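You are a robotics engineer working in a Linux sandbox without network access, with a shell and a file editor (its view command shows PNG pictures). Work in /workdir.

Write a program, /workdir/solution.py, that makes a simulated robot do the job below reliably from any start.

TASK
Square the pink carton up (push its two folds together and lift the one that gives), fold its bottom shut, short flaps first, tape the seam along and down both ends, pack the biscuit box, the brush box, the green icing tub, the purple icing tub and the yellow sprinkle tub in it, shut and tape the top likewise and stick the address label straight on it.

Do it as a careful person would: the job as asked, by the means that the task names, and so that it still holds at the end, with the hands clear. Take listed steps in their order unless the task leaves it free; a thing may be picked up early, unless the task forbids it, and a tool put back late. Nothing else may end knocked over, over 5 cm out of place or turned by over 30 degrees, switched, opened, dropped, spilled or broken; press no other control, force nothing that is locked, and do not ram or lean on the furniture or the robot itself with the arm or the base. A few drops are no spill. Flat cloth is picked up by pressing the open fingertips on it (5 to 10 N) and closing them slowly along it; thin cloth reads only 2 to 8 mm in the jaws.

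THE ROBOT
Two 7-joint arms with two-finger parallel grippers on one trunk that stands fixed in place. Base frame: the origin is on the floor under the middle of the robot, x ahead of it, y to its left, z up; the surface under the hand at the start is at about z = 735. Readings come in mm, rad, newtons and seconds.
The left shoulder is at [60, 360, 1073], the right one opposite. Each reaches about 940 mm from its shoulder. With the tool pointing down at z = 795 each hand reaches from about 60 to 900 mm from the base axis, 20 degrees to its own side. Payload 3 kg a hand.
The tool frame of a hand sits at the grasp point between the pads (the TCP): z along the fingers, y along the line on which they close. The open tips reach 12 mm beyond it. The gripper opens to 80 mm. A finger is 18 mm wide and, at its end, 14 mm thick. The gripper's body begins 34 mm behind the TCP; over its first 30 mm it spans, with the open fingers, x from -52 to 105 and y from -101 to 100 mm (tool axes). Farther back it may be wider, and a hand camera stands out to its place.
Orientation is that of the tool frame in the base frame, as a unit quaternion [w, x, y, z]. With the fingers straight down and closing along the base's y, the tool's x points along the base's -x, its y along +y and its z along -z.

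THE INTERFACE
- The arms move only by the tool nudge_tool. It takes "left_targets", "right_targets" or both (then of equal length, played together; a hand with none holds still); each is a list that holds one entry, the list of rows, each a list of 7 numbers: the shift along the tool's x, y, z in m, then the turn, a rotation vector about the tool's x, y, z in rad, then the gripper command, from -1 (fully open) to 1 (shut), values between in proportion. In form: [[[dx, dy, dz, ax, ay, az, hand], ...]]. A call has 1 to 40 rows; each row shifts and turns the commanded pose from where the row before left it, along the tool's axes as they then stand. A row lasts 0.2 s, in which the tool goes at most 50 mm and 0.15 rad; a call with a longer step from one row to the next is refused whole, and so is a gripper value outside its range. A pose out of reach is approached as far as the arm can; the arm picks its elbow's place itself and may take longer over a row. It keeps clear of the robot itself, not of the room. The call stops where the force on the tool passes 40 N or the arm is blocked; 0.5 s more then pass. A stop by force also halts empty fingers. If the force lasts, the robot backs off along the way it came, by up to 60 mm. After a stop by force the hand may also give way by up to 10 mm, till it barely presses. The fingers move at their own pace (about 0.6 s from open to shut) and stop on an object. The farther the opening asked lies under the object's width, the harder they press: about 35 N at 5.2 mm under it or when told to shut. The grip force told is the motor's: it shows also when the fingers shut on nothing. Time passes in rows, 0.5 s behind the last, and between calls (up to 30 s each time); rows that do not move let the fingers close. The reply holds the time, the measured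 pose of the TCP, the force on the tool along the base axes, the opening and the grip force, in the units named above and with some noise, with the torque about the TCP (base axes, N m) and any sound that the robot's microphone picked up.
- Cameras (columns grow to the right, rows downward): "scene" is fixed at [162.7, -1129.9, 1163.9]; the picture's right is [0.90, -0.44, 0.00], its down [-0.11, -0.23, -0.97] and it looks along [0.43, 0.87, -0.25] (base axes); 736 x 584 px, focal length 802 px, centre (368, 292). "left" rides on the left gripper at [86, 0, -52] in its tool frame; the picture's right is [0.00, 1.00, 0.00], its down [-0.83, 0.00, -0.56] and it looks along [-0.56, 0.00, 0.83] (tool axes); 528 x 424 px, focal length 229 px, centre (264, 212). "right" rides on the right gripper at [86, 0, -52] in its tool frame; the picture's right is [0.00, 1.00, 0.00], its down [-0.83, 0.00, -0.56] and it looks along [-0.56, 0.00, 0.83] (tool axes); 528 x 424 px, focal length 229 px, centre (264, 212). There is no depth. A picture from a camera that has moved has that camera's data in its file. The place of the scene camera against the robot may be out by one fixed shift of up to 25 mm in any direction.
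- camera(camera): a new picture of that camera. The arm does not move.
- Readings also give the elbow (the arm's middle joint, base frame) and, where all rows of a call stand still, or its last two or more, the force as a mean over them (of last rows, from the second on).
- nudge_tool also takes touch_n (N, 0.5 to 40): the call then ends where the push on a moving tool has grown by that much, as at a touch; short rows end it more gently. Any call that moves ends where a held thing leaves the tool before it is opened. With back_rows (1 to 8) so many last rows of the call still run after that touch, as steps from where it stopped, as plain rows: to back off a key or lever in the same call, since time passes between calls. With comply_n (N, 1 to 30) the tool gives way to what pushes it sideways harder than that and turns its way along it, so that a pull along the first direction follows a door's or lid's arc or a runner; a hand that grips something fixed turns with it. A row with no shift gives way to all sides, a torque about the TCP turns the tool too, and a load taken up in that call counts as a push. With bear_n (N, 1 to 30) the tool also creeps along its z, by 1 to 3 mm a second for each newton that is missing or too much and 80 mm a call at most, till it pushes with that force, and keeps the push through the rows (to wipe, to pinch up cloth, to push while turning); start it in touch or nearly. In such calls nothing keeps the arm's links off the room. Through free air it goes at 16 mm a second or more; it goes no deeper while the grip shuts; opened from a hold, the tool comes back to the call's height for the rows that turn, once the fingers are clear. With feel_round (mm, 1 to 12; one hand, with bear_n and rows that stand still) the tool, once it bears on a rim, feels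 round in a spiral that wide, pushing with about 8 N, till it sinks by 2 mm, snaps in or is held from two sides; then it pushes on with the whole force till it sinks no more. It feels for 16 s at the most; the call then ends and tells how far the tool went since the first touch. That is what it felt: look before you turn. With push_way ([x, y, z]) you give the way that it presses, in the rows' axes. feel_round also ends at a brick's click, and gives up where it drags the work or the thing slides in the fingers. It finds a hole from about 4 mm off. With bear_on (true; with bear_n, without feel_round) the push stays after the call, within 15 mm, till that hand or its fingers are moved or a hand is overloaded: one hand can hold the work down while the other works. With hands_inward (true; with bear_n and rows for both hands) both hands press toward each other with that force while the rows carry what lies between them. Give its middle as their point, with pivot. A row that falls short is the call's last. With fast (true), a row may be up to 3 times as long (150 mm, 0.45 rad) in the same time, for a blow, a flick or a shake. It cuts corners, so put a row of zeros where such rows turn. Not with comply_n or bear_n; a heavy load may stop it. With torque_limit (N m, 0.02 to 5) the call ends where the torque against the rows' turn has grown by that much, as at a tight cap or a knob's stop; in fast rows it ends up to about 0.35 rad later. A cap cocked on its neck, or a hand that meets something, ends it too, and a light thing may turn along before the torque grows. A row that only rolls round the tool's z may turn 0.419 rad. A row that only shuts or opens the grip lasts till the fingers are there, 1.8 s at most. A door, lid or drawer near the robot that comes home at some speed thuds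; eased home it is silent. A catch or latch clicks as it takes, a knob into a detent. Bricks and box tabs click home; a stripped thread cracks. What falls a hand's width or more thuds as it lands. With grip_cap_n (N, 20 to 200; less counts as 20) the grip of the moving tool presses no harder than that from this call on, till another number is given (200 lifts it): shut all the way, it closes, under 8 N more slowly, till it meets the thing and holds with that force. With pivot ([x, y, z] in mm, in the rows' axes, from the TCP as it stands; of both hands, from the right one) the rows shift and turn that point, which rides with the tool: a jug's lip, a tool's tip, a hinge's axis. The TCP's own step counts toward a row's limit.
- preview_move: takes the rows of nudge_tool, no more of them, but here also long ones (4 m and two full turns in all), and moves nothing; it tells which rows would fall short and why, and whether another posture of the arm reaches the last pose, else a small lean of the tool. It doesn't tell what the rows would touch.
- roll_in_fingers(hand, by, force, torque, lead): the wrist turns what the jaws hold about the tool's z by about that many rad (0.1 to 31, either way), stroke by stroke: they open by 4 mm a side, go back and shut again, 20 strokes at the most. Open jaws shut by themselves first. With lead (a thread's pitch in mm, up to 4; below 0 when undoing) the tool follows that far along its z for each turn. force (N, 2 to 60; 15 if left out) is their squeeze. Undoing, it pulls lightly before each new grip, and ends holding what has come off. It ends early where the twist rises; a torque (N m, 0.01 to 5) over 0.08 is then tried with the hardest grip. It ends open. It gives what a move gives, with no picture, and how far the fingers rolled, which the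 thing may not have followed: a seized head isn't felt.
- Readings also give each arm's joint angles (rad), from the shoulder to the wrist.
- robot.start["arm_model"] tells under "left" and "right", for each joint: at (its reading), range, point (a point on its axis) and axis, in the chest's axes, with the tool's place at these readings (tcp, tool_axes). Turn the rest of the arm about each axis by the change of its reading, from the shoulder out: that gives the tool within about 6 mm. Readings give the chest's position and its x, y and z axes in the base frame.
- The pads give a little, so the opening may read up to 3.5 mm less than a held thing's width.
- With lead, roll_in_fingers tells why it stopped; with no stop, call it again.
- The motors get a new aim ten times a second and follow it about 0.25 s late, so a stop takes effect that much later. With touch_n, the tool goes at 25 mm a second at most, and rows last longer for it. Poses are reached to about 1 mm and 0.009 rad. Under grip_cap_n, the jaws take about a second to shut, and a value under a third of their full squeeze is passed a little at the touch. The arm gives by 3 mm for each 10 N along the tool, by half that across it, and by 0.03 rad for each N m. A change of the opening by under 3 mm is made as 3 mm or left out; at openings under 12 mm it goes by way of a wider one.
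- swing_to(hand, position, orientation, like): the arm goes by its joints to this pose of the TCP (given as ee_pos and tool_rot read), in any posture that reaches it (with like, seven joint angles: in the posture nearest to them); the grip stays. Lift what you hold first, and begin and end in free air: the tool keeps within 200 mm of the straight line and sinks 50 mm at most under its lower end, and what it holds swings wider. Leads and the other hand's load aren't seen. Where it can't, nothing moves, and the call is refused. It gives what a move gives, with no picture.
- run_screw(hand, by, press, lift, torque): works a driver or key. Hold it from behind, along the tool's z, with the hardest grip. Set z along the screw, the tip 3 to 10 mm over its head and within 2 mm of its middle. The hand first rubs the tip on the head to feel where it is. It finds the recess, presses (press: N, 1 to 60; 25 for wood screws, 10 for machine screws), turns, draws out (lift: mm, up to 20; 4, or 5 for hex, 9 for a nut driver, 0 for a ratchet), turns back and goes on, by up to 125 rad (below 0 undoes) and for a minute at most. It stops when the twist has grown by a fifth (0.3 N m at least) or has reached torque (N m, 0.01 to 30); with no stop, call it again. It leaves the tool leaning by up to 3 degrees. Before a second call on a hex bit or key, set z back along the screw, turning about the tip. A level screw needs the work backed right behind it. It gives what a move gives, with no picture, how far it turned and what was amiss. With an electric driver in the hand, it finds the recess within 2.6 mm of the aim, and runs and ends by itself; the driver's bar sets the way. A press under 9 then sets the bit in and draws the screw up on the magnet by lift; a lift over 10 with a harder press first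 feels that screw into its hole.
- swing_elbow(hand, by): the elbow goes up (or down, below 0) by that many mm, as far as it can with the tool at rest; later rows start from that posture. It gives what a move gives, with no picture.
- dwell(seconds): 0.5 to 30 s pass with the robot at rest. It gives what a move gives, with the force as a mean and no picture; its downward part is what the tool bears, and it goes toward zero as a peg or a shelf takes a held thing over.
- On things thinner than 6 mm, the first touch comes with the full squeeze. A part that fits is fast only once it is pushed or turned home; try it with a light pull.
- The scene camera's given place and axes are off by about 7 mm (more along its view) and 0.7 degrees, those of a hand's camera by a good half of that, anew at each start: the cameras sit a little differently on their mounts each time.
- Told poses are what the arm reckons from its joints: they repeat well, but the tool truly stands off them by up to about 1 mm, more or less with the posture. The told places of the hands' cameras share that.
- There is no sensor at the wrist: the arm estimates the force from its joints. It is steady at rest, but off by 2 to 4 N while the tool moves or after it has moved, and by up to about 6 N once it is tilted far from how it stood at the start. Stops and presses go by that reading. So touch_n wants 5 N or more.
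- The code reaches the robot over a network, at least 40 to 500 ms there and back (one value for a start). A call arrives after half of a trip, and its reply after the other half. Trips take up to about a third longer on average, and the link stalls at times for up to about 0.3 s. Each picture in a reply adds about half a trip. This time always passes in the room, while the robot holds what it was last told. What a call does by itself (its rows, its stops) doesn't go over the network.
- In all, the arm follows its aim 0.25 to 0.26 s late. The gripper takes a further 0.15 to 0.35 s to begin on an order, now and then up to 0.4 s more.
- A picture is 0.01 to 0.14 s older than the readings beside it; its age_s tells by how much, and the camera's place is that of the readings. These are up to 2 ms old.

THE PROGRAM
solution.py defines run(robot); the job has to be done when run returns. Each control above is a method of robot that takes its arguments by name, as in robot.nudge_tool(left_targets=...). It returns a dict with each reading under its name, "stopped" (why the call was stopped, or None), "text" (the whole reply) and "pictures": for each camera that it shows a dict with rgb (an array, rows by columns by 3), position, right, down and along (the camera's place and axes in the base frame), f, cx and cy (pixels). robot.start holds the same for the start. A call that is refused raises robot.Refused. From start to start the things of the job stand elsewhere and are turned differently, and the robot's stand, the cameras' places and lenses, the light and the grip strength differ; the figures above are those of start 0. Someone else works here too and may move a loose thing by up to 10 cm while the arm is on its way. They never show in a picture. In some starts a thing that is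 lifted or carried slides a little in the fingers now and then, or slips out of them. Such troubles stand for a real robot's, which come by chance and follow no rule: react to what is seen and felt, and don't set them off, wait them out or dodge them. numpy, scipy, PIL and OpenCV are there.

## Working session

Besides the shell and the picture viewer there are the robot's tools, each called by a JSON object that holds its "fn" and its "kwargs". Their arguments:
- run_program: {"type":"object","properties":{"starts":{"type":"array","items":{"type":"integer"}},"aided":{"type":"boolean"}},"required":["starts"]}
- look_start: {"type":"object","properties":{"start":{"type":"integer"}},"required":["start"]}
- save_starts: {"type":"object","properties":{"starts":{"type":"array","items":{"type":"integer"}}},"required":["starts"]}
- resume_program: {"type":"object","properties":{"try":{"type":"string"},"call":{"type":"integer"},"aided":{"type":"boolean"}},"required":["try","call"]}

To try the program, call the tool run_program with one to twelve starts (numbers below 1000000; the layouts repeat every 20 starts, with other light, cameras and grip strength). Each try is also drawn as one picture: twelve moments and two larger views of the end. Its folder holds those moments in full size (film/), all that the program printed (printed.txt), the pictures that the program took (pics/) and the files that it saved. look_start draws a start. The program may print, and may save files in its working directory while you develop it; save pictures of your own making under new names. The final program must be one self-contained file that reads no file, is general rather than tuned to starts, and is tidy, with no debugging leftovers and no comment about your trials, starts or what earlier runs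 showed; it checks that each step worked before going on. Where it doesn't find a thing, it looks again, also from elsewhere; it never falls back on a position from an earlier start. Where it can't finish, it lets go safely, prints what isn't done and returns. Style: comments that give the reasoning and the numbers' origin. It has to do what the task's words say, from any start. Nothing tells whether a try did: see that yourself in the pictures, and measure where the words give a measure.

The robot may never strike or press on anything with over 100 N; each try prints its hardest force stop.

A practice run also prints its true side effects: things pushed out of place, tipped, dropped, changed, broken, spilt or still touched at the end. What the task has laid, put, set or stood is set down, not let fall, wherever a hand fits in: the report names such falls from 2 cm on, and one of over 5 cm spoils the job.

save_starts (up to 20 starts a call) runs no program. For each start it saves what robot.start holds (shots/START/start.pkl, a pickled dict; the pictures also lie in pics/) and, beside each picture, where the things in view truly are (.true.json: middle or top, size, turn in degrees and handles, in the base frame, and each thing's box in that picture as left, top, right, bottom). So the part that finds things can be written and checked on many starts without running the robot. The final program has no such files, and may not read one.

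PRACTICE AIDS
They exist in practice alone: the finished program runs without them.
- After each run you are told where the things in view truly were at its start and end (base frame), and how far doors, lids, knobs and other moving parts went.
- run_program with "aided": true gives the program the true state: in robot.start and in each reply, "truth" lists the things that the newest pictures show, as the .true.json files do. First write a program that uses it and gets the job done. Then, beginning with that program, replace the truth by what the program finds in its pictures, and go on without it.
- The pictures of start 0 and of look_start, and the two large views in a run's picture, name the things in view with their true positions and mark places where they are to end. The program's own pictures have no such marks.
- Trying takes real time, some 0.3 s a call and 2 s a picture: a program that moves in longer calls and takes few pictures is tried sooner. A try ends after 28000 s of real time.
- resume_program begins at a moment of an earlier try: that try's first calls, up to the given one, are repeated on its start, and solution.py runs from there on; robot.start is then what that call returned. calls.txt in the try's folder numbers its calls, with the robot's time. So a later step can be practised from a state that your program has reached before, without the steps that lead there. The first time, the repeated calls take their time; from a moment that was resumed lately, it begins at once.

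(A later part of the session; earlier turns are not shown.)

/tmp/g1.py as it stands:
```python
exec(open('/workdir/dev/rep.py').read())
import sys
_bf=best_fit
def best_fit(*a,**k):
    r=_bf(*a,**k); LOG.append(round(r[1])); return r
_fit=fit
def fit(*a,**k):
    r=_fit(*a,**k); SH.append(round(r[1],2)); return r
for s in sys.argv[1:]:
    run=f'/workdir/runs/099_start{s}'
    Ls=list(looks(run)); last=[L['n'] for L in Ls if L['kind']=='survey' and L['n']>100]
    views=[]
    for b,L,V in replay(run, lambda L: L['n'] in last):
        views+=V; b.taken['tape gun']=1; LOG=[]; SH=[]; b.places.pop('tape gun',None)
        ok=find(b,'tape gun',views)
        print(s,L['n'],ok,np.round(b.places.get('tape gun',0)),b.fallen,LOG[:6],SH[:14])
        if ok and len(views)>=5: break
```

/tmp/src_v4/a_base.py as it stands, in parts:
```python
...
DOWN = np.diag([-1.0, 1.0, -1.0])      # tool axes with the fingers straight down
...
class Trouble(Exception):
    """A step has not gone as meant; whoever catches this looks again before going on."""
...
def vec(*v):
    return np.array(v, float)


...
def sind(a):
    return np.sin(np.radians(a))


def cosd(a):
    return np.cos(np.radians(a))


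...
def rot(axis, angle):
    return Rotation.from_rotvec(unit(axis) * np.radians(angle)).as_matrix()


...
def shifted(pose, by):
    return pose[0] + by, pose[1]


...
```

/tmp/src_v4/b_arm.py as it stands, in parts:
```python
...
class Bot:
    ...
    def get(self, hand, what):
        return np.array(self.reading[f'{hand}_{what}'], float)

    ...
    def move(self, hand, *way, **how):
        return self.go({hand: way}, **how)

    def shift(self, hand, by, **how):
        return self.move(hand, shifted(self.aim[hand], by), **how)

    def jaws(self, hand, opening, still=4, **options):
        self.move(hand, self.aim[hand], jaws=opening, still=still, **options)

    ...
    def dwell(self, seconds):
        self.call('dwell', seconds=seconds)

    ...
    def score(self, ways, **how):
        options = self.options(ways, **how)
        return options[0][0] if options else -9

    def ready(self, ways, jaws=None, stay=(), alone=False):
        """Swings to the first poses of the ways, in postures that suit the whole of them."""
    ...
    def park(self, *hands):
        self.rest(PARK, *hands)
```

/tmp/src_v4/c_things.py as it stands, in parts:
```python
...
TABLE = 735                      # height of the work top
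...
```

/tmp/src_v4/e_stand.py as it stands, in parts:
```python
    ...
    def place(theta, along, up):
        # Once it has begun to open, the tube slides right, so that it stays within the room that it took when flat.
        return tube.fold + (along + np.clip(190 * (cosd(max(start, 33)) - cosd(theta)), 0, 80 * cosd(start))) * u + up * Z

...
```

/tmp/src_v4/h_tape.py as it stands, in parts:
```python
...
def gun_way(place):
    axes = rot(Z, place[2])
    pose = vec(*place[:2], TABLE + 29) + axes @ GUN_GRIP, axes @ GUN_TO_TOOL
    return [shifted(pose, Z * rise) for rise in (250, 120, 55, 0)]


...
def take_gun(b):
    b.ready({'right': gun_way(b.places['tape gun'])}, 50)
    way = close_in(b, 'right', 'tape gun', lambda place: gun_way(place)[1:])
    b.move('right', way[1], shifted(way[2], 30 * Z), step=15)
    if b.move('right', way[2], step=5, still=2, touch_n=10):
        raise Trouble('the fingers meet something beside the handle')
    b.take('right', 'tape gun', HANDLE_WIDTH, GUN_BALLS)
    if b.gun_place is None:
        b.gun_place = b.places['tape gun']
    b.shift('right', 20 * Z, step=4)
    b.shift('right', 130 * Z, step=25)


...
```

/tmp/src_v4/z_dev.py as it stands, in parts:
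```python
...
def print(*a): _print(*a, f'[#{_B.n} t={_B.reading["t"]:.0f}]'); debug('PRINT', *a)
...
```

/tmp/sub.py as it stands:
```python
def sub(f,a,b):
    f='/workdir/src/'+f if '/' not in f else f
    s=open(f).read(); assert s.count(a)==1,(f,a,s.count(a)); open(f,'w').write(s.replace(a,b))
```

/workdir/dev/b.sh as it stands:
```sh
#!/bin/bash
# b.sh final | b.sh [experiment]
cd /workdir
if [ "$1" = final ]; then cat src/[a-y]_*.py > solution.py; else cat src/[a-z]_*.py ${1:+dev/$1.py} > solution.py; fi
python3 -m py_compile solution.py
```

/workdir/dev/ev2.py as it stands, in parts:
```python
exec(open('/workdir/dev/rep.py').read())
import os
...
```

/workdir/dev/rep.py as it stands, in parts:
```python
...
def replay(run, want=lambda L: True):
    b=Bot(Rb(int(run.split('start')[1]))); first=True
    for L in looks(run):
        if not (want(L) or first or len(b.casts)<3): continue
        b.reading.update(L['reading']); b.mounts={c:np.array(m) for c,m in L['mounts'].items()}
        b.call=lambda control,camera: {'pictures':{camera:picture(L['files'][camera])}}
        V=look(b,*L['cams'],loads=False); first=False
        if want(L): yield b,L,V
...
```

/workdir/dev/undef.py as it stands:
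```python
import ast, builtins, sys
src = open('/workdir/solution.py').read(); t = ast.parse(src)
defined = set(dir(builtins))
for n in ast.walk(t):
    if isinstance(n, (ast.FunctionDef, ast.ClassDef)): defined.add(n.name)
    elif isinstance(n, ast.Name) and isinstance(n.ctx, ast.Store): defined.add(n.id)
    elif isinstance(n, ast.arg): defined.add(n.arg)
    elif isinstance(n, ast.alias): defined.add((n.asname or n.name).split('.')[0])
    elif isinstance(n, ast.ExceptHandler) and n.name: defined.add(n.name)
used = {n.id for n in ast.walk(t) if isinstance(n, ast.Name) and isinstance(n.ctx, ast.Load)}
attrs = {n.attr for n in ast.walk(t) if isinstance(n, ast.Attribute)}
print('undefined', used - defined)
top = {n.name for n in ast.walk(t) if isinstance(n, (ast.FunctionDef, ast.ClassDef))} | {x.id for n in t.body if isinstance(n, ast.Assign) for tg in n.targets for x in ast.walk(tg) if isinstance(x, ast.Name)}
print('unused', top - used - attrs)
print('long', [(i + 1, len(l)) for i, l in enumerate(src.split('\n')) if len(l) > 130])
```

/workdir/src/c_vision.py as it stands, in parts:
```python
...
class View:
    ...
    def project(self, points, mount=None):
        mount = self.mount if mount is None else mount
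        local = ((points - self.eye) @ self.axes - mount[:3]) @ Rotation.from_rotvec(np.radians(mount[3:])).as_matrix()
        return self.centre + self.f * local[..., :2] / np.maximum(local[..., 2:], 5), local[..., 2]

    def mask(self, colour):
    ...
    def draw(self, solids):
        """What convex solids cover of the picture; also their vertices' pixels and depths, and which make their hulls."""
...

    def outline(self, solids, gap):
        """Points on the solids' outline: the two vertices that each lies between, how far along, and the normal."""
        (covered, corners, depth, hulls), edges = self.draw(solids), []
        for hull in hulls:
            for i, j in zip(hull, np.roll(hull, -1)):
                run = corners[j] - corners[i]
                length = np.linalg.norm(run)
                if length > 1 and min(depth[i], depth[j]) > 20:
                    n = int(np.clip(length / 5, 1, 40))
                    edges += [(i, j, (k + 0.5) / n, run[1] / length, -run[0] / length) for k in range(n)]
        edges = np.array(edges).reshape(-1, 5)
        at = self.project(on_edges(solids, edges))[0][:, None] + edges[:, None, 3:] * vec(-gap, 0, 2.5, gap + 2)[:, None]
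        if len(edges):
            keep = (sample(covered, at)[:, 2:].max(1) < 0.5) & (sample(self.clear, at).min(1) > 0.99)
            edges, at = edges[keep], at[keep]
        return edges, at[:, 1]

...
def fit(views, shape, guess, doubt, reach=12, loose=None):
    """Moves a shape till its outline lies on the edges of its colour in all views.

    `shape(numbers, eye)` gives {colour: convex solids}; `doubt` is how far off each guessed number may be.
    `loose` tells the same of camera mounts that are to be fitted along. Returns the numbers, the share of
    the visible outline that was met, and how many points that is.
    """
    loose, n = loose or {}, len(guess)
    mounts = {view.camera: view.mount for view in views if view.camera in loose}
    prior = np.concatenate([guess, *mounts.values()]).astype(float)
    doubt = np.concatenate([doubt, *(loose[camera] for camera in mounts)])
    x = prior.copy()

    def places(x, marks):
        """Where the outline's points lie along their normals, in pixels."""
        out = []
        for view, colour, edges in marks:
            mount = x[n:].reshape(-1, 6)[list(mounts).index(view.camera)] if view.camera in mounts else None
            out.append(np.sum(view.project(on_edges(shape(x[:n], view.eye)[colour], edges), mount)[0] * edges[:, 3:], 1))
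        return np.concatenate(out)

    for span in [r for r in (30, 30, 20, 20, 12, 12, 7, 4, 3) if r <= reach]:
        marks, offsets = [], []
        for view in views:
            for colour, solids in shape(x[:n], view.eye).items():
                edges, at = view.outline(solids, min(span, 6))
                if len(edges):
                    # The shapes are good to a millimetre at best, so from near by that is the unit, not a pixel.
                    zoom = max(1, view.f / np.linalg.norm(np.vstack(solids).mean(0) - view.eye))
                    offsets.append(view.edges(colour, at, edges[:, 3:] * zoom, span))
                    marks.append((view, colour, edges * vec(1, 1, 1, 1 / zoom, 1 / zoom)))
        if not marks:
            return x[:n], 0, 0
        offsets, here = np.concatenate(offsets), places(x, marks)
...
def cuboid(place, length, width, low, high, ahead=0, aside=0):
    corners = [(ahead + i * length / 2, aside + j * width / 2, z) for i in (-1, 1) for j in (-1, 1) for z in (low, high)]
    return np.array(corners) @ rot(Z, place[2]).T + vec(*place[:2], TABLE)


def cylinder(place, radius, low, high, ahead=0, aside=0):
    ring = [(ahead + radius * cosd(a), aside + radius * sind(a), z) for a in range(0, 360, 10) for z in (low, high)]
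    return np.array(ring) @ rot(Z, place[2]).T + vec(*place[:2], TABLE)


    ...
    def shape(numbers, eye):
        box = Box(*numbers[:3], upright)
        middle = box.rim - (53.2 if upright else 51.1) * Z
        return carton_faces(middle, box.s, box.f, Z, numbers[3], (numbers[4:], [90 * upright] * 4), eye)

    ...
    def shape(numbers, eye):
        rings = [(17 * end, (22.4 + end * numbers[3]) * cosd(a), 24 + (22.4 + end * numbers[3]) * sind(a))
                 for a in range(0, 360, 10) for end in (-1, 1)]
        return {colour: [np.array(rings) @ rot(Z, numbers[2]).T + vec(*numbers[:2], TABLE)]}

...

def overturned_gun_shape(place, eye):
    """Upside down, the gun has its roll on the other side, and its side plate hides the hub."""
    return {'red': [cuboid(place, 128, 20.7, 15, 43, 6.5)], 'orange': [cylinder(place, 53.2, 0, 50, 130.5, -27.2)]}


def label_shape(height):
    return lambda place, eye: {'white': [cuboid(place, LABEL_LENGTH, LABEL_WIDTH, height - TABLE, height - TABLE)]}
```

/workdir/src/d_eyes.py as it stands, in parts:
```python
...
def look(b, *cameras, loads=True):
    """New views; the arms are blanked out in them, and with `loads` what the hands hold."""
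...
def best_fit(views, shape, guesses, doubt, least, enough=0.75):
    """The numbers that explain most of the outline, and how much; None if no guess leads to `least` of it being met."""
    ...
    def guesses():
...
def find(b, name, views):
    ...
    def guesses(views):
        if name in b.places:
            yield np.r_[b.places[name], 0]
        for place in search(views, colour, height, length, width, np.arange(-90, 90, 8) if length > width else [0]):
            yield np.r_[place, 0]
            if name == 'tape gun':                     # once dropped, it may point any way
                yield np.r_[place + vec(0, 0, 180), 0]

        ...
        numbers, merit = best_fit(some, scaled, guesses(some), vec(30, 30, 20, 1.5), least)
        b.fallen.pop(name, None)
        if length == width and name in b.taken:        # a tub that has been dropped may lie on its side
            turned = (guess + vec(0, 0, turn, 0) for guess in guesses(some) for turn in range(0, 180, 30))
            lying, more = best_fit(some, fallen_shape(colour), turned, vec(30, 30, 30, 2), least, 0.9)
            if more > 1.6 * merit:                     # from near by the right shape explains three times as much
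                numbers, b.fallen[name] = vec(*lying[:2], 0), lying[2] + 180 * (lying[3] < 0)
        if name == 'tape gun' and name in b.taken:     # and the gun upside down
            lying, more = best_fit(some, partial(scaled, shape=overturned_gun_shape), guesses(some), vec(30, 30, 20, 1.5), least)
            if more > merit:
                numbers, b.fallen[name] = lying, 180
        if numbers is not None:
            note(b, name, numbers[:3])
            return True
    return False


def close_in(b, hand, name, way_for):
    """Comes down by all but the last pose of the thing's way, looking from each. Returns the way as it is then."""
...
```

```bash
cd /workdir; sed -i "s#/workdir/runs/099#099#" /tmp/g1.py; (OMP_NUM_THREADS=1 python3 /tmp/g1.py 2 8 9 7 > /tmp/o1 2>&1 &  OMP_NUM_THREADS=1 python3 /tmp/g1.py 3 4 5 10 > /tmp/o2 2>&1; wait); cat /tmp/o1 /tmp/o2; sed -n 1,100p src/b_arm.py | head -50; cat dev/world.py | head -40
```

```text
2 117 True [ 266. -273.   27.] {'tape gun': 180} [0, 11] [np.float64(0.01), np.float64(0.13), np.float64(0.37), np.float64(0.26), np.float64(0.38), np.float64(0.25), np.float64(0.47), np.float64(0.1), np.float64(0.21), np.float64(0.32), np.float64(0.47), np.float64(0.34)]
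2 121 True [ 250. -257.  198.] {} [0, 0, 29, 0] [np.float64(0.06), np.float64(0.15), np.float64(0.31), np.float64(0.16), np.float64(0.07), np.float64(0.06), np.float64(0.08), np.float64(0.08), np.float64(0.14), np.float64(0.2), np.float64(0.13), np.float64(0.15), np.float64(0.28), np.float64(0.9)]
8 118 True [ 480. -437.   60.] {'tape gun': 180} [0, 21] [np.float64(0.18), np.float64(0.28), np.float64(0.12), np.float64(0.28), np.float64(0.16), np.float64(0.25), np.float64(0.5), np.float64(0.32), np.float64(0.5), np.float64(0.34), np.float64(0.49), np.float64(0.33)]
8 122 False 0 {} [0, 0, 0, 0, 0, 0] [np.float64(0.11), np.float64(0.25), np.float64(0.08), np.float64(0.26), np.float64(0.09), np.float64(0.22), np.float64(0.37), np.float64(0.28), np.float64(0.38), np.float64(0.3), np.float64(0.37), np.float64(0.29), np.float64(0.09), np.float64(0.23)]
8 126 False 0 {} [0, 0, 0, 0, 0, 0] [np.float64(0.11), np.float64(0.18), np.float64(0.08), np.float64(0.17), np.float64(0.1), np.float64(0.19), np.float64(0.37), np.float64(0.27), np.float64(0.36), np.float64(0.24), np.float64(0.37), np.float64(0.24), np.float64(0.14), np.float64(0.15)]
8 130 False 0 {} [0, 0, 0, 0, 0, 0] [np.float64(0.11), np.float64(0.19), np.float64(0.11), np.float64(0.22), np.float64(0.1), np.float64(0.19), np.float64(0.37), np.float64(0.28), np.float64(0.37), np.float64(0.31), np.float64(0.38), np.float64(0.24), np.float64(0.17), np.float64(0.09)]
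8 134 False 0 {} [0, 0, 0, 0, 0, 0] [np.float64(0.12), np.float64(0.19), np.float64(0.12), np.float64(0.2), np.float64(0.11), np.float64(0.18), np.float64(0.35), np.float64(0.28), np.float64(0.35), np.float64(0.27), np.float64(0.1), np.float64(0.09), np.float64(0.23), np.float64(0.23)]
9 116 False 0 {} [0, 0, 0, 0, 0, 0] [np.float64(0.15), np.float64(0.1), np.float64(0.16), np.float64(0.1), np.float64(0.16), np.float64(0.12), np.float64(0.2), np.float64(0.35), np.float64(0.15), np.float64(0.18), np.float64(0.2), np.float64(0.1), np.float64(0.15), np.float64(0.22)]
9 120 False 0 {} [0, 0, 0, 0, 0, 0] [np.float64(0.1), np.float64(0.11), np.float64(0.11), np.float64(0.19), np.float64(0.11), np.float64(0.11), np.float64(0.14), np.float64(0.32), np.float64(0.15), np.float64(0.13), np.float64(0.13), np.float64(0.33), np.float64(0.05), np.float64(0.18)]
9 124 False 0 {} [0, 0, 0, 0, 0, 0] [np.float64(0.09), np.float64(0.13), np.float64(0.08), np.float64(0.1), np.float64(0.09), np.float64(0.06), np.float64(0.16), np.float64(0.33), np.float64(0.14), np.float64(0.33), np.float64(0.14), np.float64(0.1), np.float64(0.18), np.float64(0.31)]
9 128 True [ 448. -571.  122.] {} [0, 0, 20, 0] [np.float64(0.14), np.float64(0.15), np.float64(0.14), np.float64(0.17), np.float64(0.12), np.float64(0.03), np.float64(0.21), np.float64(0.39), np.float64(0.2), np.float64(0.39), np.float64(0.07), np.float64(0.06), np.float64(0.24), np.float64(0.87)]
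7 117 False 0 {} [0, 0, 0, 0, 0, 0] [np.float64(0.14), np.float64(0.15), np.float64(0.15), np.float64(0.1), np.float64(0.18), np.float64(0.11), np.float64(0.2), np.float64(0.17), np.float64(0.17), np.float64(0.18), np.float64(0.19), np.float64(0.09), np.float64(0.26), np.float64(0.37)]
7 121 False 0 {} [0, 0, 0, 0, 0, 0] [np.float64(0.13), np.float64(0.12), np.float64(0.09), np.float64(0.23), np.float64(0.05), np.float64(0.1), np.float64(0.19), np.float64(0.17), np.float64(0.14), np.float64(0.12), np.float64(0.02), np.float64(0.03), np.float64(0.22), np.float64(0.18)]
7 125 False 0 {} [0, 0, 0, 0, 0, 0] [np.float64(0.11), np.float64(0.1), np.float64(0.08), np.float64(0.23), np.float64(0.11), np.float64(0.1), np.float64(0.18), np.float64(0.14), np.float64(0.11), np.float64(0.1), np.float64(0.12), np.float64(0.15), np.float64(0.11), np.float64(0.25)]
7 129 False 0 {} [0, 0, 0, 0, 0, 0] [np.float64(0.09), np.float64(0.1), np.float64(0.1), np.float64(0.21), np.float64(0.1), np.float64(0.15), np.float64(0.16), np.float64(0.13), np.float64(0.07), np.float64(0.03), np.float64(0.06), np.float64(0.06), np.float64(0.17), np.float64(0.09)]
7 133 False 0 {} [0, 0, 0, 0, 0, 0] [np.float64(0.09), np.float64(0.2), np.float64(0.1), np.float64(0.14), np.float64(0.1), np.float64(0.13), np.float64(0.1), np.float64(0.09), np.float64(0.18), np.float64(0.18), np.float64(0.18), np.float64(0.18), np.float64(0.3), np.float64(0.28)]
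3 126 True [ 632. -490.   61.] {} [189, 19] [np.float64(0.91), np.float64(0.45), np.float64(0.48), np.float64(0.13), np.float64(0.14), np.float64(0.45), np.float64(0.49)]
4 116 True [ 603. -518.   45.] {} [170, 18] [np.float64(0.87), np.float64(0.46), np.float64(0.47), np.float64(0.46), np.float64(0.48), np.float64(0.22), np.float64(0.14)]
5 128 True [ 498. -244.  -29.] {} [152, 19] [np.float64(0.84), np.float64(0.48), np.float64(0.43), np.float64(0.48), np.float64(0.43), np.float64(0.11), np.float64(0.13)]
10 120 True [ 449. -538.   45.] {} [122, 31] [np.float64(0.81), np.float64(0.42), np.float64(0.7), np.float64(0.14), np.float64(0.22), np.float64(0.16), np.float64(0.09)]

# ---------------------------------------------------------------- the arms

class Arm:
    """One arm's kinematics from robot.start['arm_model'], for many postures at once."""

    LINK_RADII = vec(65, 70, 60, 58, 36, 50, 55)       # upper arm, elbow, then along the forearm
    # Balls (x, y, z, radius; tool axes) that wrap the wrist, the gripper's body, its camera and the fingers.
    HAND = np.array([[0, 0, -240, 46], [0, 0, -207, 52], [0, 0, -160, 46], [0, 0, -115, 44]]
                    + [[0, y, -110, 28] for y in (-62, 62)] + [[0, y, -66, 33] for y in (-72, -36, 0, 36, 72)]
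                    + [[86, 0, -52, 20], [55, 0, -78, 12], [-36, 0, -66, 18]] + [[0, y, -5, 18] for y in (-45, 45)], float)
    ELBOW, WRIST, GRIPPER, FINGERS, LOAD = 1, 7, 11, 21, 23        # where each part begins among the whole arm's balls
    STRETCHED = vec(-9, -9, -9, 0.65, -9, -9, -9)      # with less bend in the elbow, under 3 mm of reach are left

    def __init__(self, model, chest, side):
        self.side = side
        self.zero, self.limits = np.array(model['at']), np.array(model['range'])
        self.points, self.axes = np.array(model['point']) + chest, np.array([unit(a) for a in model['axis']])
        self.tcp, self.tool = np.array(model['tcp']) + chest, np.array(model['tool_axes']).T
        self.cross = np.array([np.cross(np.eye(3), a) for a in self.axes])
        self.load = np.zeros((0, 4))                   # balls round what the hand holds

    def forward(self, q):
        d = (q - self.zero)[:, :, None, None]
        turns = np.eye(3) + np.sin(d) * self.cross + (1 - np.cos(d)) * (self.cross @ self.cross)
        R, t = np.tile(np.eye(3), (len(q), 1, 1)), np.zeros((len(q), 3))
        points, axes = np.empty((len(q), 7, 3)), np.empty((len(q), 7, 3))
        for i in range(7):
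            points[:, i], axes[:, i] = R @ self.points[i] + t, R @ self.axes[i]
            R = R @ turns[:, i]
            t = points[:, i] - R @ self.points[i]
        return R @ self.tcp + t, R @ self.tool, points, axes

    def inverse(self, pose, q, rounds=3):
        """Damped least-motion steps toward the pose, as the robot takes them; also the error left."""
        for k in range(rounds + 1):
            p, R, points, axes = self.forward(q)
            e = np.hstack([(pose[0] - p) / 300, Rotation.from_matrix(pose[1] @ R.transpose(0, 2, 1)).as_rotvec()])
            error = np.abs(e).max(1)
            if k == rounds or error.max() < 2e-3:
                return q, error
            J = np.concatenate([np.cross(axes, p[:, None] - points) / 300, axes], 2)
            dq = (J @ np.linalg.solve(J.transpose(0, 2, 1) @ J + 1e-3 * np.eye(6), e[..., None]))[..., 0]
            q = np.clip(q + dq * np.minimum(1, 0.4 / (np.abs(dq).max(1, keepdims=True) + 1e-9)), *self.limits.T)

    def postures(self, pose, now):
        """Distinct postures that reach the pose, from seeds near the present one and spread widely."""
        rng = np.random.default_rng(0)
        q = rng.uniform([-1.0, -0.6, -1.0, 1.2, -2.3, -0.3, -3.4], [1.4, 1.0, 1.0, 2.8, 2.3, 2.8, 1.9], (90, 7))
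        q[0], q[1:20] = now, now + rng.normal(0, 0.3, (19, 7))
import sys, glob, json, pickle, time
for f in sorted(glob.glob('/workdir/src/[a-y]_*.py')): exec(open(f).read())
np.set_printoptions(precision=1, suppress=True, linewidth=200)
def heading(v): return np.degrees(np.arctan2(v[1], v[0]))
class Rb:
    def __init__(s,i): s.start=pickle.load(open(f'/workdir/shots/{i%20}/start.pkl','rb'))
def things(i):
    seen={}
    for f in sorted(glob.glob(f'/workdir/shots/{i}/pics/000_*.true.json')):
        for t in json.load(open(f))['things']: seen[t['name']]=t
    for d in sorted(glob.glob(f'/workdir/runs/*_start{i}/looks.jsonl')):
        for l in list(open(d))[:3]:
            l=json.loads(l)
            if l['n']<16:
                for n,t in l['truth'].items(): seen.setdefault(n,t)
    return seen
def true_tube(T):
    if 'pink carton' in T:
        c = T['pink carton']; u = vec(cosd(c['yaw']), sind(c['yaw']), 0); o = vec(*c['centre'])
    else:
        w = T['pink carton back wall']; v = vec(*w['axis']) * np.sign(w['axis'][0]); u = np.cross(v, Z); o = vec(*w['centre']) - u * 150
    return Tube(*(o - 105 * u)[:2], heading(u), 2)
def world(i):
    b=Bot(Rb(i)); T=things(i); b.missing=[]
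    for name in (*GOODS,'tape gun','label'):
        t=T.get({'tape gun': 'red tape gun', 'label': 'address label'}.get(name, name))
        if not t: b.missing.append(name); continue
        note(b,name,vec(*t.get('handles',[t['centre']])[0][:2], t['yaw']+90*(name=='label')))
    b.tube=true_tube(T); b.edge=(b.tube.fold+180*b.tube.u)[0]-150; b.T=T
    return b
```

```bash
cd /workdir; cat > /tmp/g2.py <<'E'
exec(open('/workdir/dev/rep.py').read())
rows=[]
for s,n,pl in ((8,118,(480,-437,60)),(2,117,(266,-273,27)),(2,121,(266,-273,27))):
    for b,L,V in replay(f'099_start{s}', lambda L: L['n']==n):
        for v in V:
            if v.camera=='left': continue
            im=np.clip(v.rgb*150,0,255).astype(np.uint8)[...,::-1].copy(); im2=im.copy()
            im2[v.mask('red')>0.5]=(255,0,255); im2[v.mask('orange')>0.5]=(255,255,0)
            for c,so in overturned_gun_shape(vec(*pl),v.eye).items():
                e,at=v.outline(so,3)
                for a in at: cv2.circle(im2,tuple(map(int,a)),1,(0,155,0),-1)
            c=v.project(vec(pl[0]+90*cosd(pl[2]),pl[1]+90*sind(pl[2]),TABLE+30)[None])[0][0].astype(int)
            crop=lambda i: cv2.getRectSubPix(i,(260,260),tuple(map(float,c)))
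            rows.append(cv2.resize(np.vstack([crop(im),crop(im2)]),None,fx=1.4,fy=1.4))
cv2.imwrite('/tmp/m.png',np.hstack(rows))
E
python3 /tmp/g2.py; sed -n 100,139p src/c_vision.py; sed -n 215,231p src/c_vision.py
```

```text
        """Points on the solids' outline: the two vertices that each lies between, how far along, and the normal."""
        (covered, corners, depth, hulls), edges = self.draw(solids), []
        for hull in hulls:
            for i, j in zip(hull, np.roll(hull, -1)):
                run = corners[j] - corners[i]
                length = np.linalg.norm(run)
                if length > 1 and min(depth[i], depth[j]) > 20:
                    n = int(np.clip(length / 5, 1, 40))
                    edges += [(i, j, (k + 0.5) / n, run[1] / length, -run[0] / length) for k in range(n)]
        edges = np.array(edges).reshape(-1, 5)
        at = self.project(on_edges(solids, edges))[0][:, None] + edges[:, None, 3:] * vec(-gap, 0, 2.5, gap + 2)[:, None]
        if len(edges):
            keep = (sample(covered, at)[:, 2:].max(1) < 0.5) & (sample(self.clear, at).min(1) > 0.99)
            edges, at = edges[keep], at[keep]
        return edges, at[:, 1]

    def edges(self, colour, at, normals, reach):
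        """How far along each normal the colour ends, in pixels; nan where it does not within `reach`."""
        wide = max(3, reach // 2)
        steps = np.arange(-reach - wide + 0.5, reach + wide)
        sums = np.cumsum(sample(self.mask(colour), at[:, None] + normals[:, None] * steps[:, None]), 1)
        sums = np.c_[np.zeros(len(at)), sums]
        fall = (2 * sums[:, wide:-wide] - sums[:, :-2 * wide] - sums[:, 2 * wide:]) / wide
        best = np.argmax(fall - 0.2 * np.abs(np.linspace(-1, 1, 2 * reach + 1)), 1)
        found = best - reach
        # Blur is even-handed in the pixels' values, so the fine place is where half of their change is made.
        # Hue counts for more than brightness there, since shadows lie along edges.
        profile = sample(self.rgb, at[:, None] + normals[:, None] * (found[:, None] + np.arange(-3.5, 4))[..., None])
        profile -= profile[:, -2:].mean(1, keepdims=True)
        change = profile[:, :2].mean(1, keepdims=True)
        tint = change - 0.9 * change.mean(2, keepdims=True)
        fine = np.clip(np.sum(profile * tint, 2) / (np.sum(change * tint, 2) + 1e-6), 0, 1)[:, 1:-1].sum(1) - 3
        return np.where(fall[np.arange(len(at)), best] > 0.5, found + fine, np.nan)


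def on_edges(solids, edges):
    corners, k = np.vstack(solids), edges[:, 2:3]
    return corners[edges[:, 0].astype(int)] * (1 - k) + corners[edges[:, 1].astype(int)] * k


    patch, scores = (votes / voters).astype(np.float32), []
    steps = np.arange(-(length // cell), length // cell + 1) * cell * 1.0
    for yaw in yaws:
        along, across, _ = np.moveaxis(np.abs(grid(steps, steps, 0) @ rot(Z, yaw)), -1, 0)
        beyond = np.maximum(along - length / 2, across - width / 2)
        inside, around = beyond < 0, (beyond > 0) & (beyond < 6 * cell)
        scores.append(cv2.filter2D(patch, -1, inside / inside.sum() - around / around.sum()))
    scores, places = np.array(scores), []
    for _ in range(count):
        k, i, j = np.unravel_index(scores.argmax(), scores.shape)
        if scores[k, i, j] > 0.12:
            places.append(vec(xs[j], ys[i], yaws[k]))
        scores[:, max(i - 10, 0):i + 11, max(j - 10, 0):j + 11] = 0
    return places


# ---------------------------------------------------------------- shapes, as convex solids
```

View /tmp/m.png

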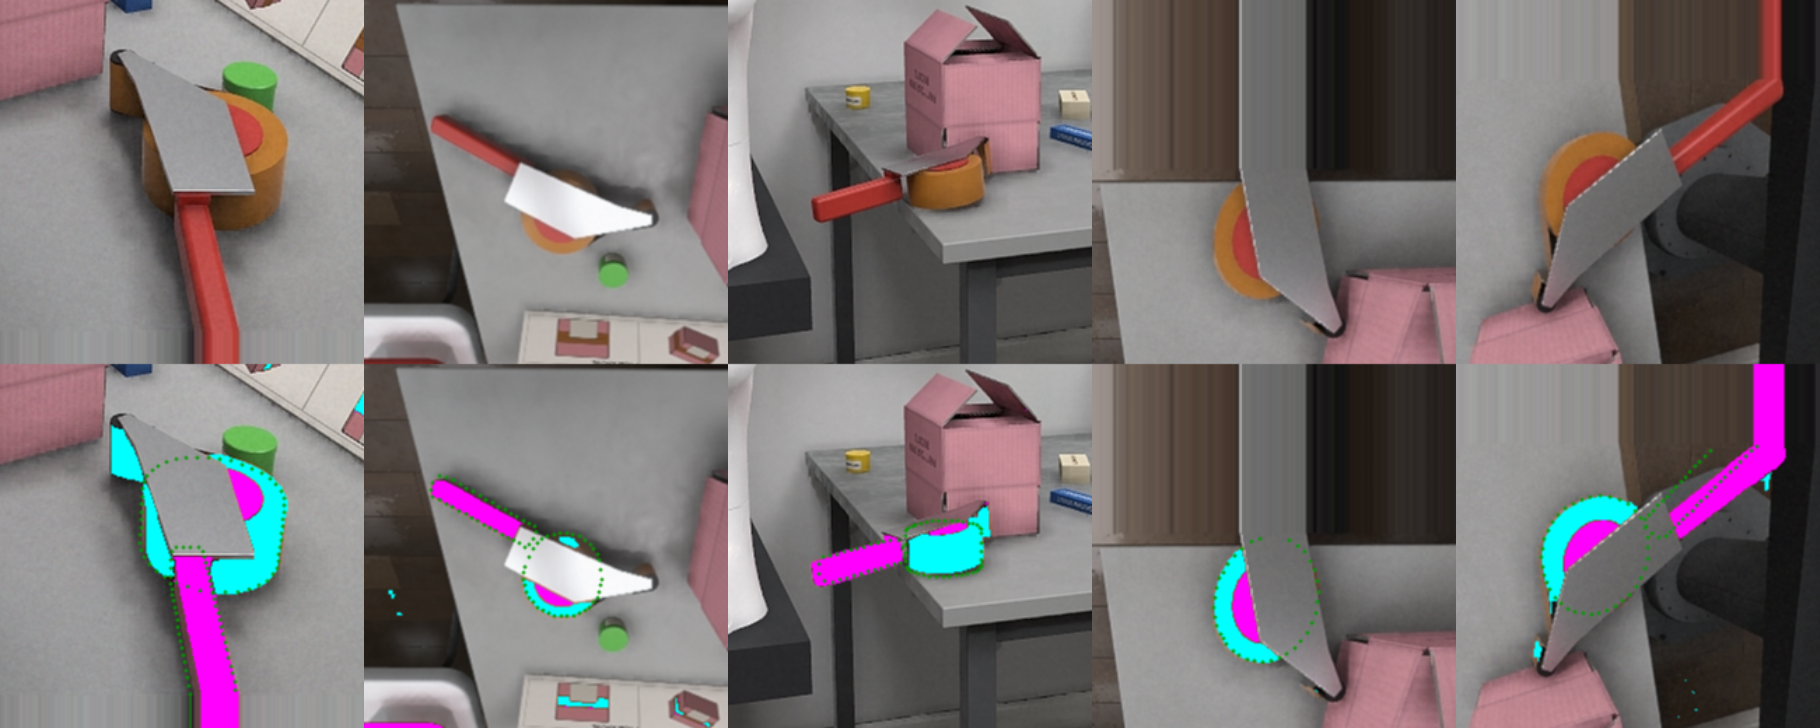

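```bash
cd /workdir; cat > /tmp/ed2.py <<'E'
exec(open('/tmp/sub.py').read())
sub('c_vision.py', '''    def outline(self, solids, gap):
        """Points on the solids' outline: the two vertices that each lies between, how far along, and the normal."""
        (covered, corners, depth, hulls), edges = self.draw(solids), []
        for hull in hulls:''', '''    def outline(self, solids, gap, covers):
        """Points on the solids' outline: the two vertices that each lies between, how far along, and the normal."""
        (covered, corners, depth, hulls), edges = self.draw([*solids, *covers]), []
        for hull in hulls[:len(solids)]:''')
sub('c_vision.py', '''            for colour, solids in shape(x[:n], view.eye).items():
                edges, at = view.outline(solids, min(span, 6))''', '''            parts = shape(x[:n], view.eye)
            covers = parts.pop('covers', [])
            for colour, solids in parts.items():
                edges, at = view.outline(solids, min(span, 6), covers)''')
sub('c_vision.py', '''    `shape(numbers, eye)` gives {colour: convex solids}; `doubt` is how far off each guessed number may be.
    `loose` tells the same of camera mounts that are to be fitted along. Returns the numbers, the share of
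    the visible outline that was met, and how many points that is.''', '''    `shape(numbers, eye)` gives {colour: convex solids}; solids under 'covers' only hide the others. `doubt` is how
    far off each guessed number may be, and `loose` tells the same of camera mounts that are to be fitted along.
    Returns the numbers, the share of the visible outline that was met, and how many points that is.''')
sub('c_vision.py', '''    """Upside down, the gun has its roll on the other side, and its side plate hides the hub."""
    return {'red': [cuboid(place, 128, 20.7, 15, 43, 6.5)], 'orange': [cylinder(place, 53.2, 0, 50, 130.5, -27.2)]}
''', '''    """Upside down, the gun lies on its roll, which is then on the other side and half hidden by the side plate."""
    plate = np.array([(x, y, 54) for x, y in ((57, 13), (57, -42), (165, -50), (240, 25), (236, 38))])
    return {'red': [cuboid(place, 128, 20.7, 11, 39, 6.5), cylinder(place, 35, 49, 49.5, 130.5, -27.2)],
            'orange': [cylinder(place, 53.2, 0, 49, 130.5, -27.2)],
            'covers': [plate @ rot(Z, place[2]).T + vec(*place[:2], TABLE)]}
''')
E
python3 /tmp/ed2.py; grep -n "outline(" src/*.py; cat > /tmp/g2.py <<'E'
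exec(open('/workdir/dev/rep.py').read())
rows=[]
for s,ns,pl in ((8,(118,122,126,130,134),(480,-437,60)),(2,(117,121),(266,-273,27)),(9,(116,120,124,128),(448,-571,122))):
    VV=[]
    for b,L,V in replay(f'099_start{s}', lambda L: L['n'] in ns): VV+=V
    def sh(n,eye):
        R=rot(rot(Z,n[2])@Y,n[4]); o=vec(*n[:2],TABLE)+rot(Z,n[2])@vec(130,0,0)
        return {c:[(so-o)@R.T+o+n[3]*Z for so in ss] for c,ss in overturned_gun_shape(n,eye).items()}
    best=max((fit(VV,sh,np.r_[pl[0]+dx,pl[1]+dy,pl[2]+t,0,0],vec(30,30,20,5,5),20) for t in (0,180) for dx,dy in ((0,0),(10,0),(0,10))),key=lambda r:r[1])
    print(s,best,[ (v.camera,)+tuple(np.round(fit([v],sh,best[0],vec(3,3,1,.01,.01),4)[1:],2).tolist()) for v in VV if v.camera!='left'])
    pl=best[0]
    for v in [v for v in VV if v.camera!='left'][:2 if s!=8 else 3]:
            im=np.clip(v.rgb*150,0,255).astype(np.uint8)[...,::-1].copy(); im2=im.copy()
            parts=sh(pl,v.eye); cov=parts.pop('covers')
            for c,so in parts.items():
                e,at=v.outline(so,3,cov)
                for a in at: cv2.circle(im2,tuple(map(int,a)),1,(0,155,0),-1)
            for a in v.project(cov[0])[0]: cv2.circle(im2,tuple(map(int,a)),2,(255,0,0),-1)
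            c=v.project(vec(pl[0]+90*cosd(pl[2]),pl[1]+90*sind(pl[2]),TABLE+30)[None])[0][0].astype(int)
            crop=lambda i: cv2.getRectSubPix(i,(260,260),tuple(map(float,c)))
            rows.append(cv2.resize(crop(im2),None,fx=1.7,fy=1.7))
rows.append(rows[0]*0)
cv2.imwrite('/tmp/m.png',np.vstack([np.hstack(rows[:4]),np.hstack(rows[4:8])]))
E
python3 /tmp/g2.py
```

```text
src/c_vision.py:99:    def outline(self, solids, gap, covers):
src/c_vision.py:167:                edges, at = view.outline(solids, min(span, 6), covers)
src/e_stand.py:51:def outline(corners):
src/e_stand.py:61:    card = outline([flat.fold + 10 * Z + i * flat.u + j * flat.v for i, j in ((0, 126), (0, -126), (360, -126), (360, 126))])
src/g_carry.py:6:    return outline([box.foot(15) + END * i * box.s + 78 * j * box.f for i, j in ((1, 1), (1, -1), (-1, -1), (-1, 1))])
src/i_pack.py:94:                   gap_to_blocks(outline(cuboid(there, length, width, 9, 9)[[0, 2, 6, 4]]), blocks))
src/i_pack.py:123:        passed = np.vstack([outline(cuboid(here + move * k, length, width, 9, 9)[[0, 2, 6, 4]]) for k in (0.5, 1)])
8 (array([ 481.7, -440.1,   60.9,    3.9,   -3.3]), np.float64(0.5316973415132924), np.int64(260)) [('scene', 0.71, 66.0), ('right', 0.64, 45.0), ('right', 0.62, 25.0), ('right', 0.64, 42.0), ('right', 0.86, 36.0), ('right', 0.42, 27.0)]
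2 (array([ 265.2, -249.9,   17.2,    7.5,   -5.3]), np.float64(0.8425925925925926), np.int64(182)) [('scene', 0.88, 64.0), ('right', 0.85, 29.0), ('right', 0.91, 64.0)]
9 (array([ 447.6, -576.3,  120. ,    5. ,   -5. ]), np.float64(0.7722419928825622), np.int64(217)) [('scene', 0.75, 41.0), ('right', 0.88, 51.0), ('right', 0.9, 19.0), ('right', 0.84, 48.0), ('right', 0.98, 47.0)]
```

View /tmp/m.png

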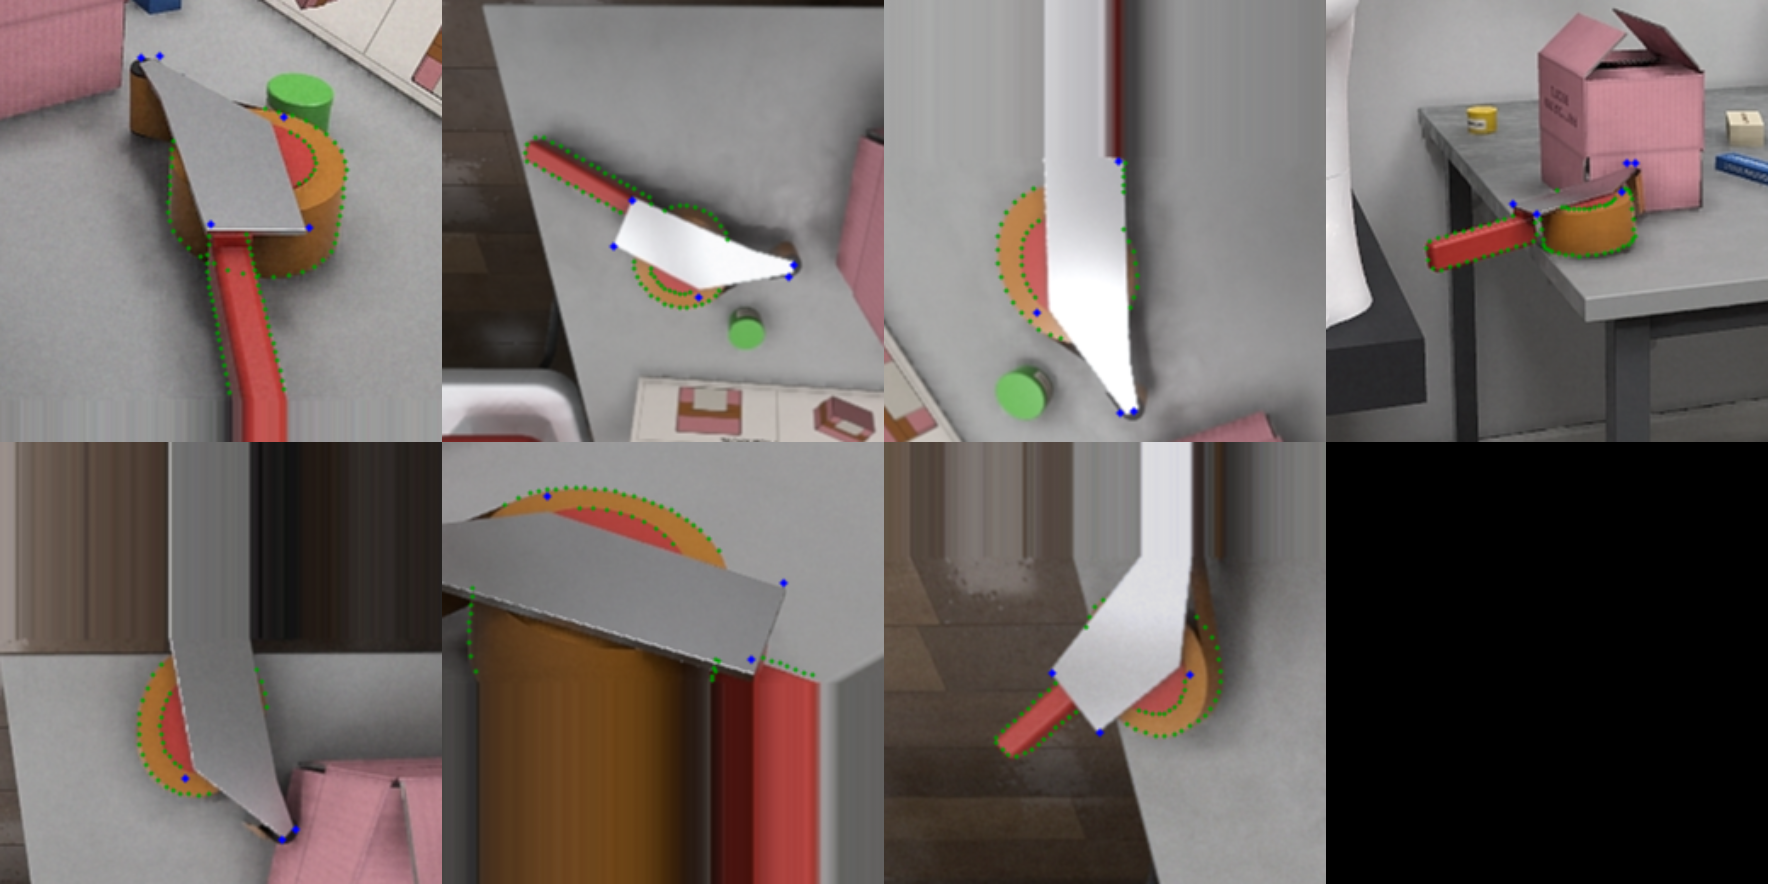

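```bash
cd /workdir; cat > /tmp/ed3.py <<'E'
exec(open('/tmp/sub.py').read())
s=open('/workdir/src/c_vision.py').read()
old=s[s.index('def overturned_gun_shape'):s.index('def label_shape')]
sub('c_vision.py', old, '''def overturned_gun_shape(place, eye):
    """Upside down, the gun tilts by 5 degrees onto its handle's end, and its side plate hides half of the roll."""
    here, axes = vec(0, 0, 0), rot(Z, place[2]) @ rot(Y, -5)
    parts = {'red': [cuboid(here, 128, 20.7, 5, 33, 6.5), cylinder(here, 35, 43, 43.5, 130.5, -27.2)],
             'orange': [cylinder(here, 53.2, -6, 43, 130.5, -27.2)],
             'covers': [np.array([(x, y, TABLE + 48) for x, y in ((57, 13), (57, -42), (160, -42), (240, 25), (236, 38))])]}
    return {colour: [(solid - TABLE * Z) @ axes.T + vec(*place[:2], TABLE) for solid in solids]
            for colour, solids in parts.items()}


''')
sub('d_eyes.py', '''            lying, more = best_fit(some, partial(scaled, shape=overturned_gun_shape), guesses(some), vec(30, 30, 20, 1.5), least)
''', '''            overturned = partial(scaled, shape=overturned_gun_shape)
            lying, more = best_fit(some, overturned, guesses(some), vec(30, 30, 20, 1.5), least)
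''')
sub('h_tape.py', '''    b.move('right', way[1], shifted(way[2], 30 * Z), step=15)
''', '''    if 'tape gun' in b.fallen:
        raise Trouble('the tape gun lies upside down')
    b.move('right', way[1], shifted(way[2], 30 * Z), step=15)
''')
E
python3 /tmp/ed3.py; sed -i 's/SH.append(round(r\[1\],2))/SH.append(round(float(r[1]),2))/' /tmp/g1.py; dev/b.sh; python3 dev/undef.py | head -2; (OMP_NUM_THREADS=1 python3 /tmp/g1.py 2 8 9 3 4 5 10 > /tmp/o1 2>&1 &  OMP_NUM_THREADS=1 timeout 250 python3 dev/fake.py 3:0 | grep -v "^==" > /tmp/o2 2>&1; wait); cat /tmp/o1 /tmp/o2
```

```text
undefined set()
unused {'_', '__init__'}
2 117 True [ 265. -247.   15.] {'tape gun': 180} [0, 69] [0.01, 0.13, 0.37, 0.26, 0.38, 0.25, 0.85]
2 121 True [ 265. -249.   17.] {'tape gun': 180} [0, 122] [0.06, 0.15, 0.31, 0.16, 0.07, 0.06, 0.1, 0.09, 0.8]
8 118 True [ 482. -441.   61.] {'tape gun': 180} [0, 49] [0.18, 0.28, 0.12, 0.28, 0.16, 0.25, 0.65, 0.35, 0.66, 0.35, 0.66, 0.28]
8 122 True [ 482. -440.   61.] {'tape gun': 180} [0, 45] [0.11, 0.25, 0.08, 0.26, 0.09, 0.22, 0.56, 0.33, 0.55, 0.33, 0.55, 0.22]
9 116 True [ 448. -576.  120.] {'tape gun': 180} [0, 60] [0.15, 0.1, 0.16, 0.1, 0.16, 0.12, 0.35, 0.79]
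9 120 True [ 448. -576.  120.] {'tape gun': 180} [0, 61] [0.1, 0.11, 0.11, 0.19, 0.11, 0.11, 0.2, 0.68, 0.12, 0.13, 0.2, 0.68]
3 126 True [ 632. -490.   61.] {} [189, 25] [0.91, 0.51, 0.34, 0.26, 0.07, 0.21, 0.33]
4 116 True [ 603. -518.   45.] {} [170, 0] [0.87, 0.35, 0.24, 0.28, 0.31, 0.22, 0.27]
5 128 True [ 498. -244.  -29.] {} [152, 20] [0.84, 0.49, 0.21, 0.48, 0.21, 0.13, 0.26]
10 120 True [ 449. -538.   45.] {} [122, 17] [0.81, 0.33, 0.61, 0.15, 0.24, 0.11, 0.29]
LAYOUT 3
The carton is packed, taped and labelled.
```

```bash
cd /workdir; cat > dev/e40.py <<'E'
def exp(b):
    place = b.places['tape gun']; axes = rot(Z, place[2])
    pose = vec(*place[:2], TABLE + 29) + axes @ vec(-38, 0, 0), axes @ rot(Y, -15) @ rot(Z, 180) @ DOWN
    b.park('left')
    b.ready({'right': gun_way(place)}, 50)
    close_in(b, 'right', 'tape gun', lambda place: gun_way(place)[1:])
    place = b.places['tape gun']; axes = rot(Z, place[2])
    pose = vec(*place[:2], TABLE + 29) + axes @ vec(-38, 0, 0), axes @ rot(Y, -15) @ rot(Z, 180) @ DOWN
    b.shift('right', 150 * Z)
    top = shifted(pose, 310 * Z + axes @ vec(100, 0, 0))
    tip = (top[0], axes @ rot(Y, -50) @ rot(Z, 180) @ DOWN)
    way = [shifted(pose, 200 * Z), pose, top, tip]
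    print('score', b.score({'right': way}))
    b.ready({'right': way}, 50)
    b.move('right', shifted(pose, 60 * Z)); b.move('right', pose, step=5, still=2, touch_n=10)
    b.jaws('right', 0, still=8, grip_cap_n=20)
    print('grip', b.get('right', 'grip_width'), b.get('right', 'grip_force'))
    def shot(w):
        look(b, 'scene', 'right'); print(w, b.get('right', 'grip_width'), b.get('right', 'contact_force'), b.get('right', 'torque').round(2).tolist())
    b.move('right', top, step=10, still=3); shot('top')
    b.dwell(3); shot('dwell')
    b.move('right', tip, turn=0.06, still=3); shot('tip')
    b.move('right', top, turn=0.06, still=3); shot('top')
    b.move('right', (top[0], axes @ rot(Y, 40) @ rot(Z, 180) @ DOWN), turn=0.06, still=3); shot('other')
STEPS = (STEPS[0], ('exp', exp))
TRIES = 1
E
dev/b.sh e40; python3 dev/undef.py | head -2
```

```text
undefined set()
unused {'__init__', '_'}
```

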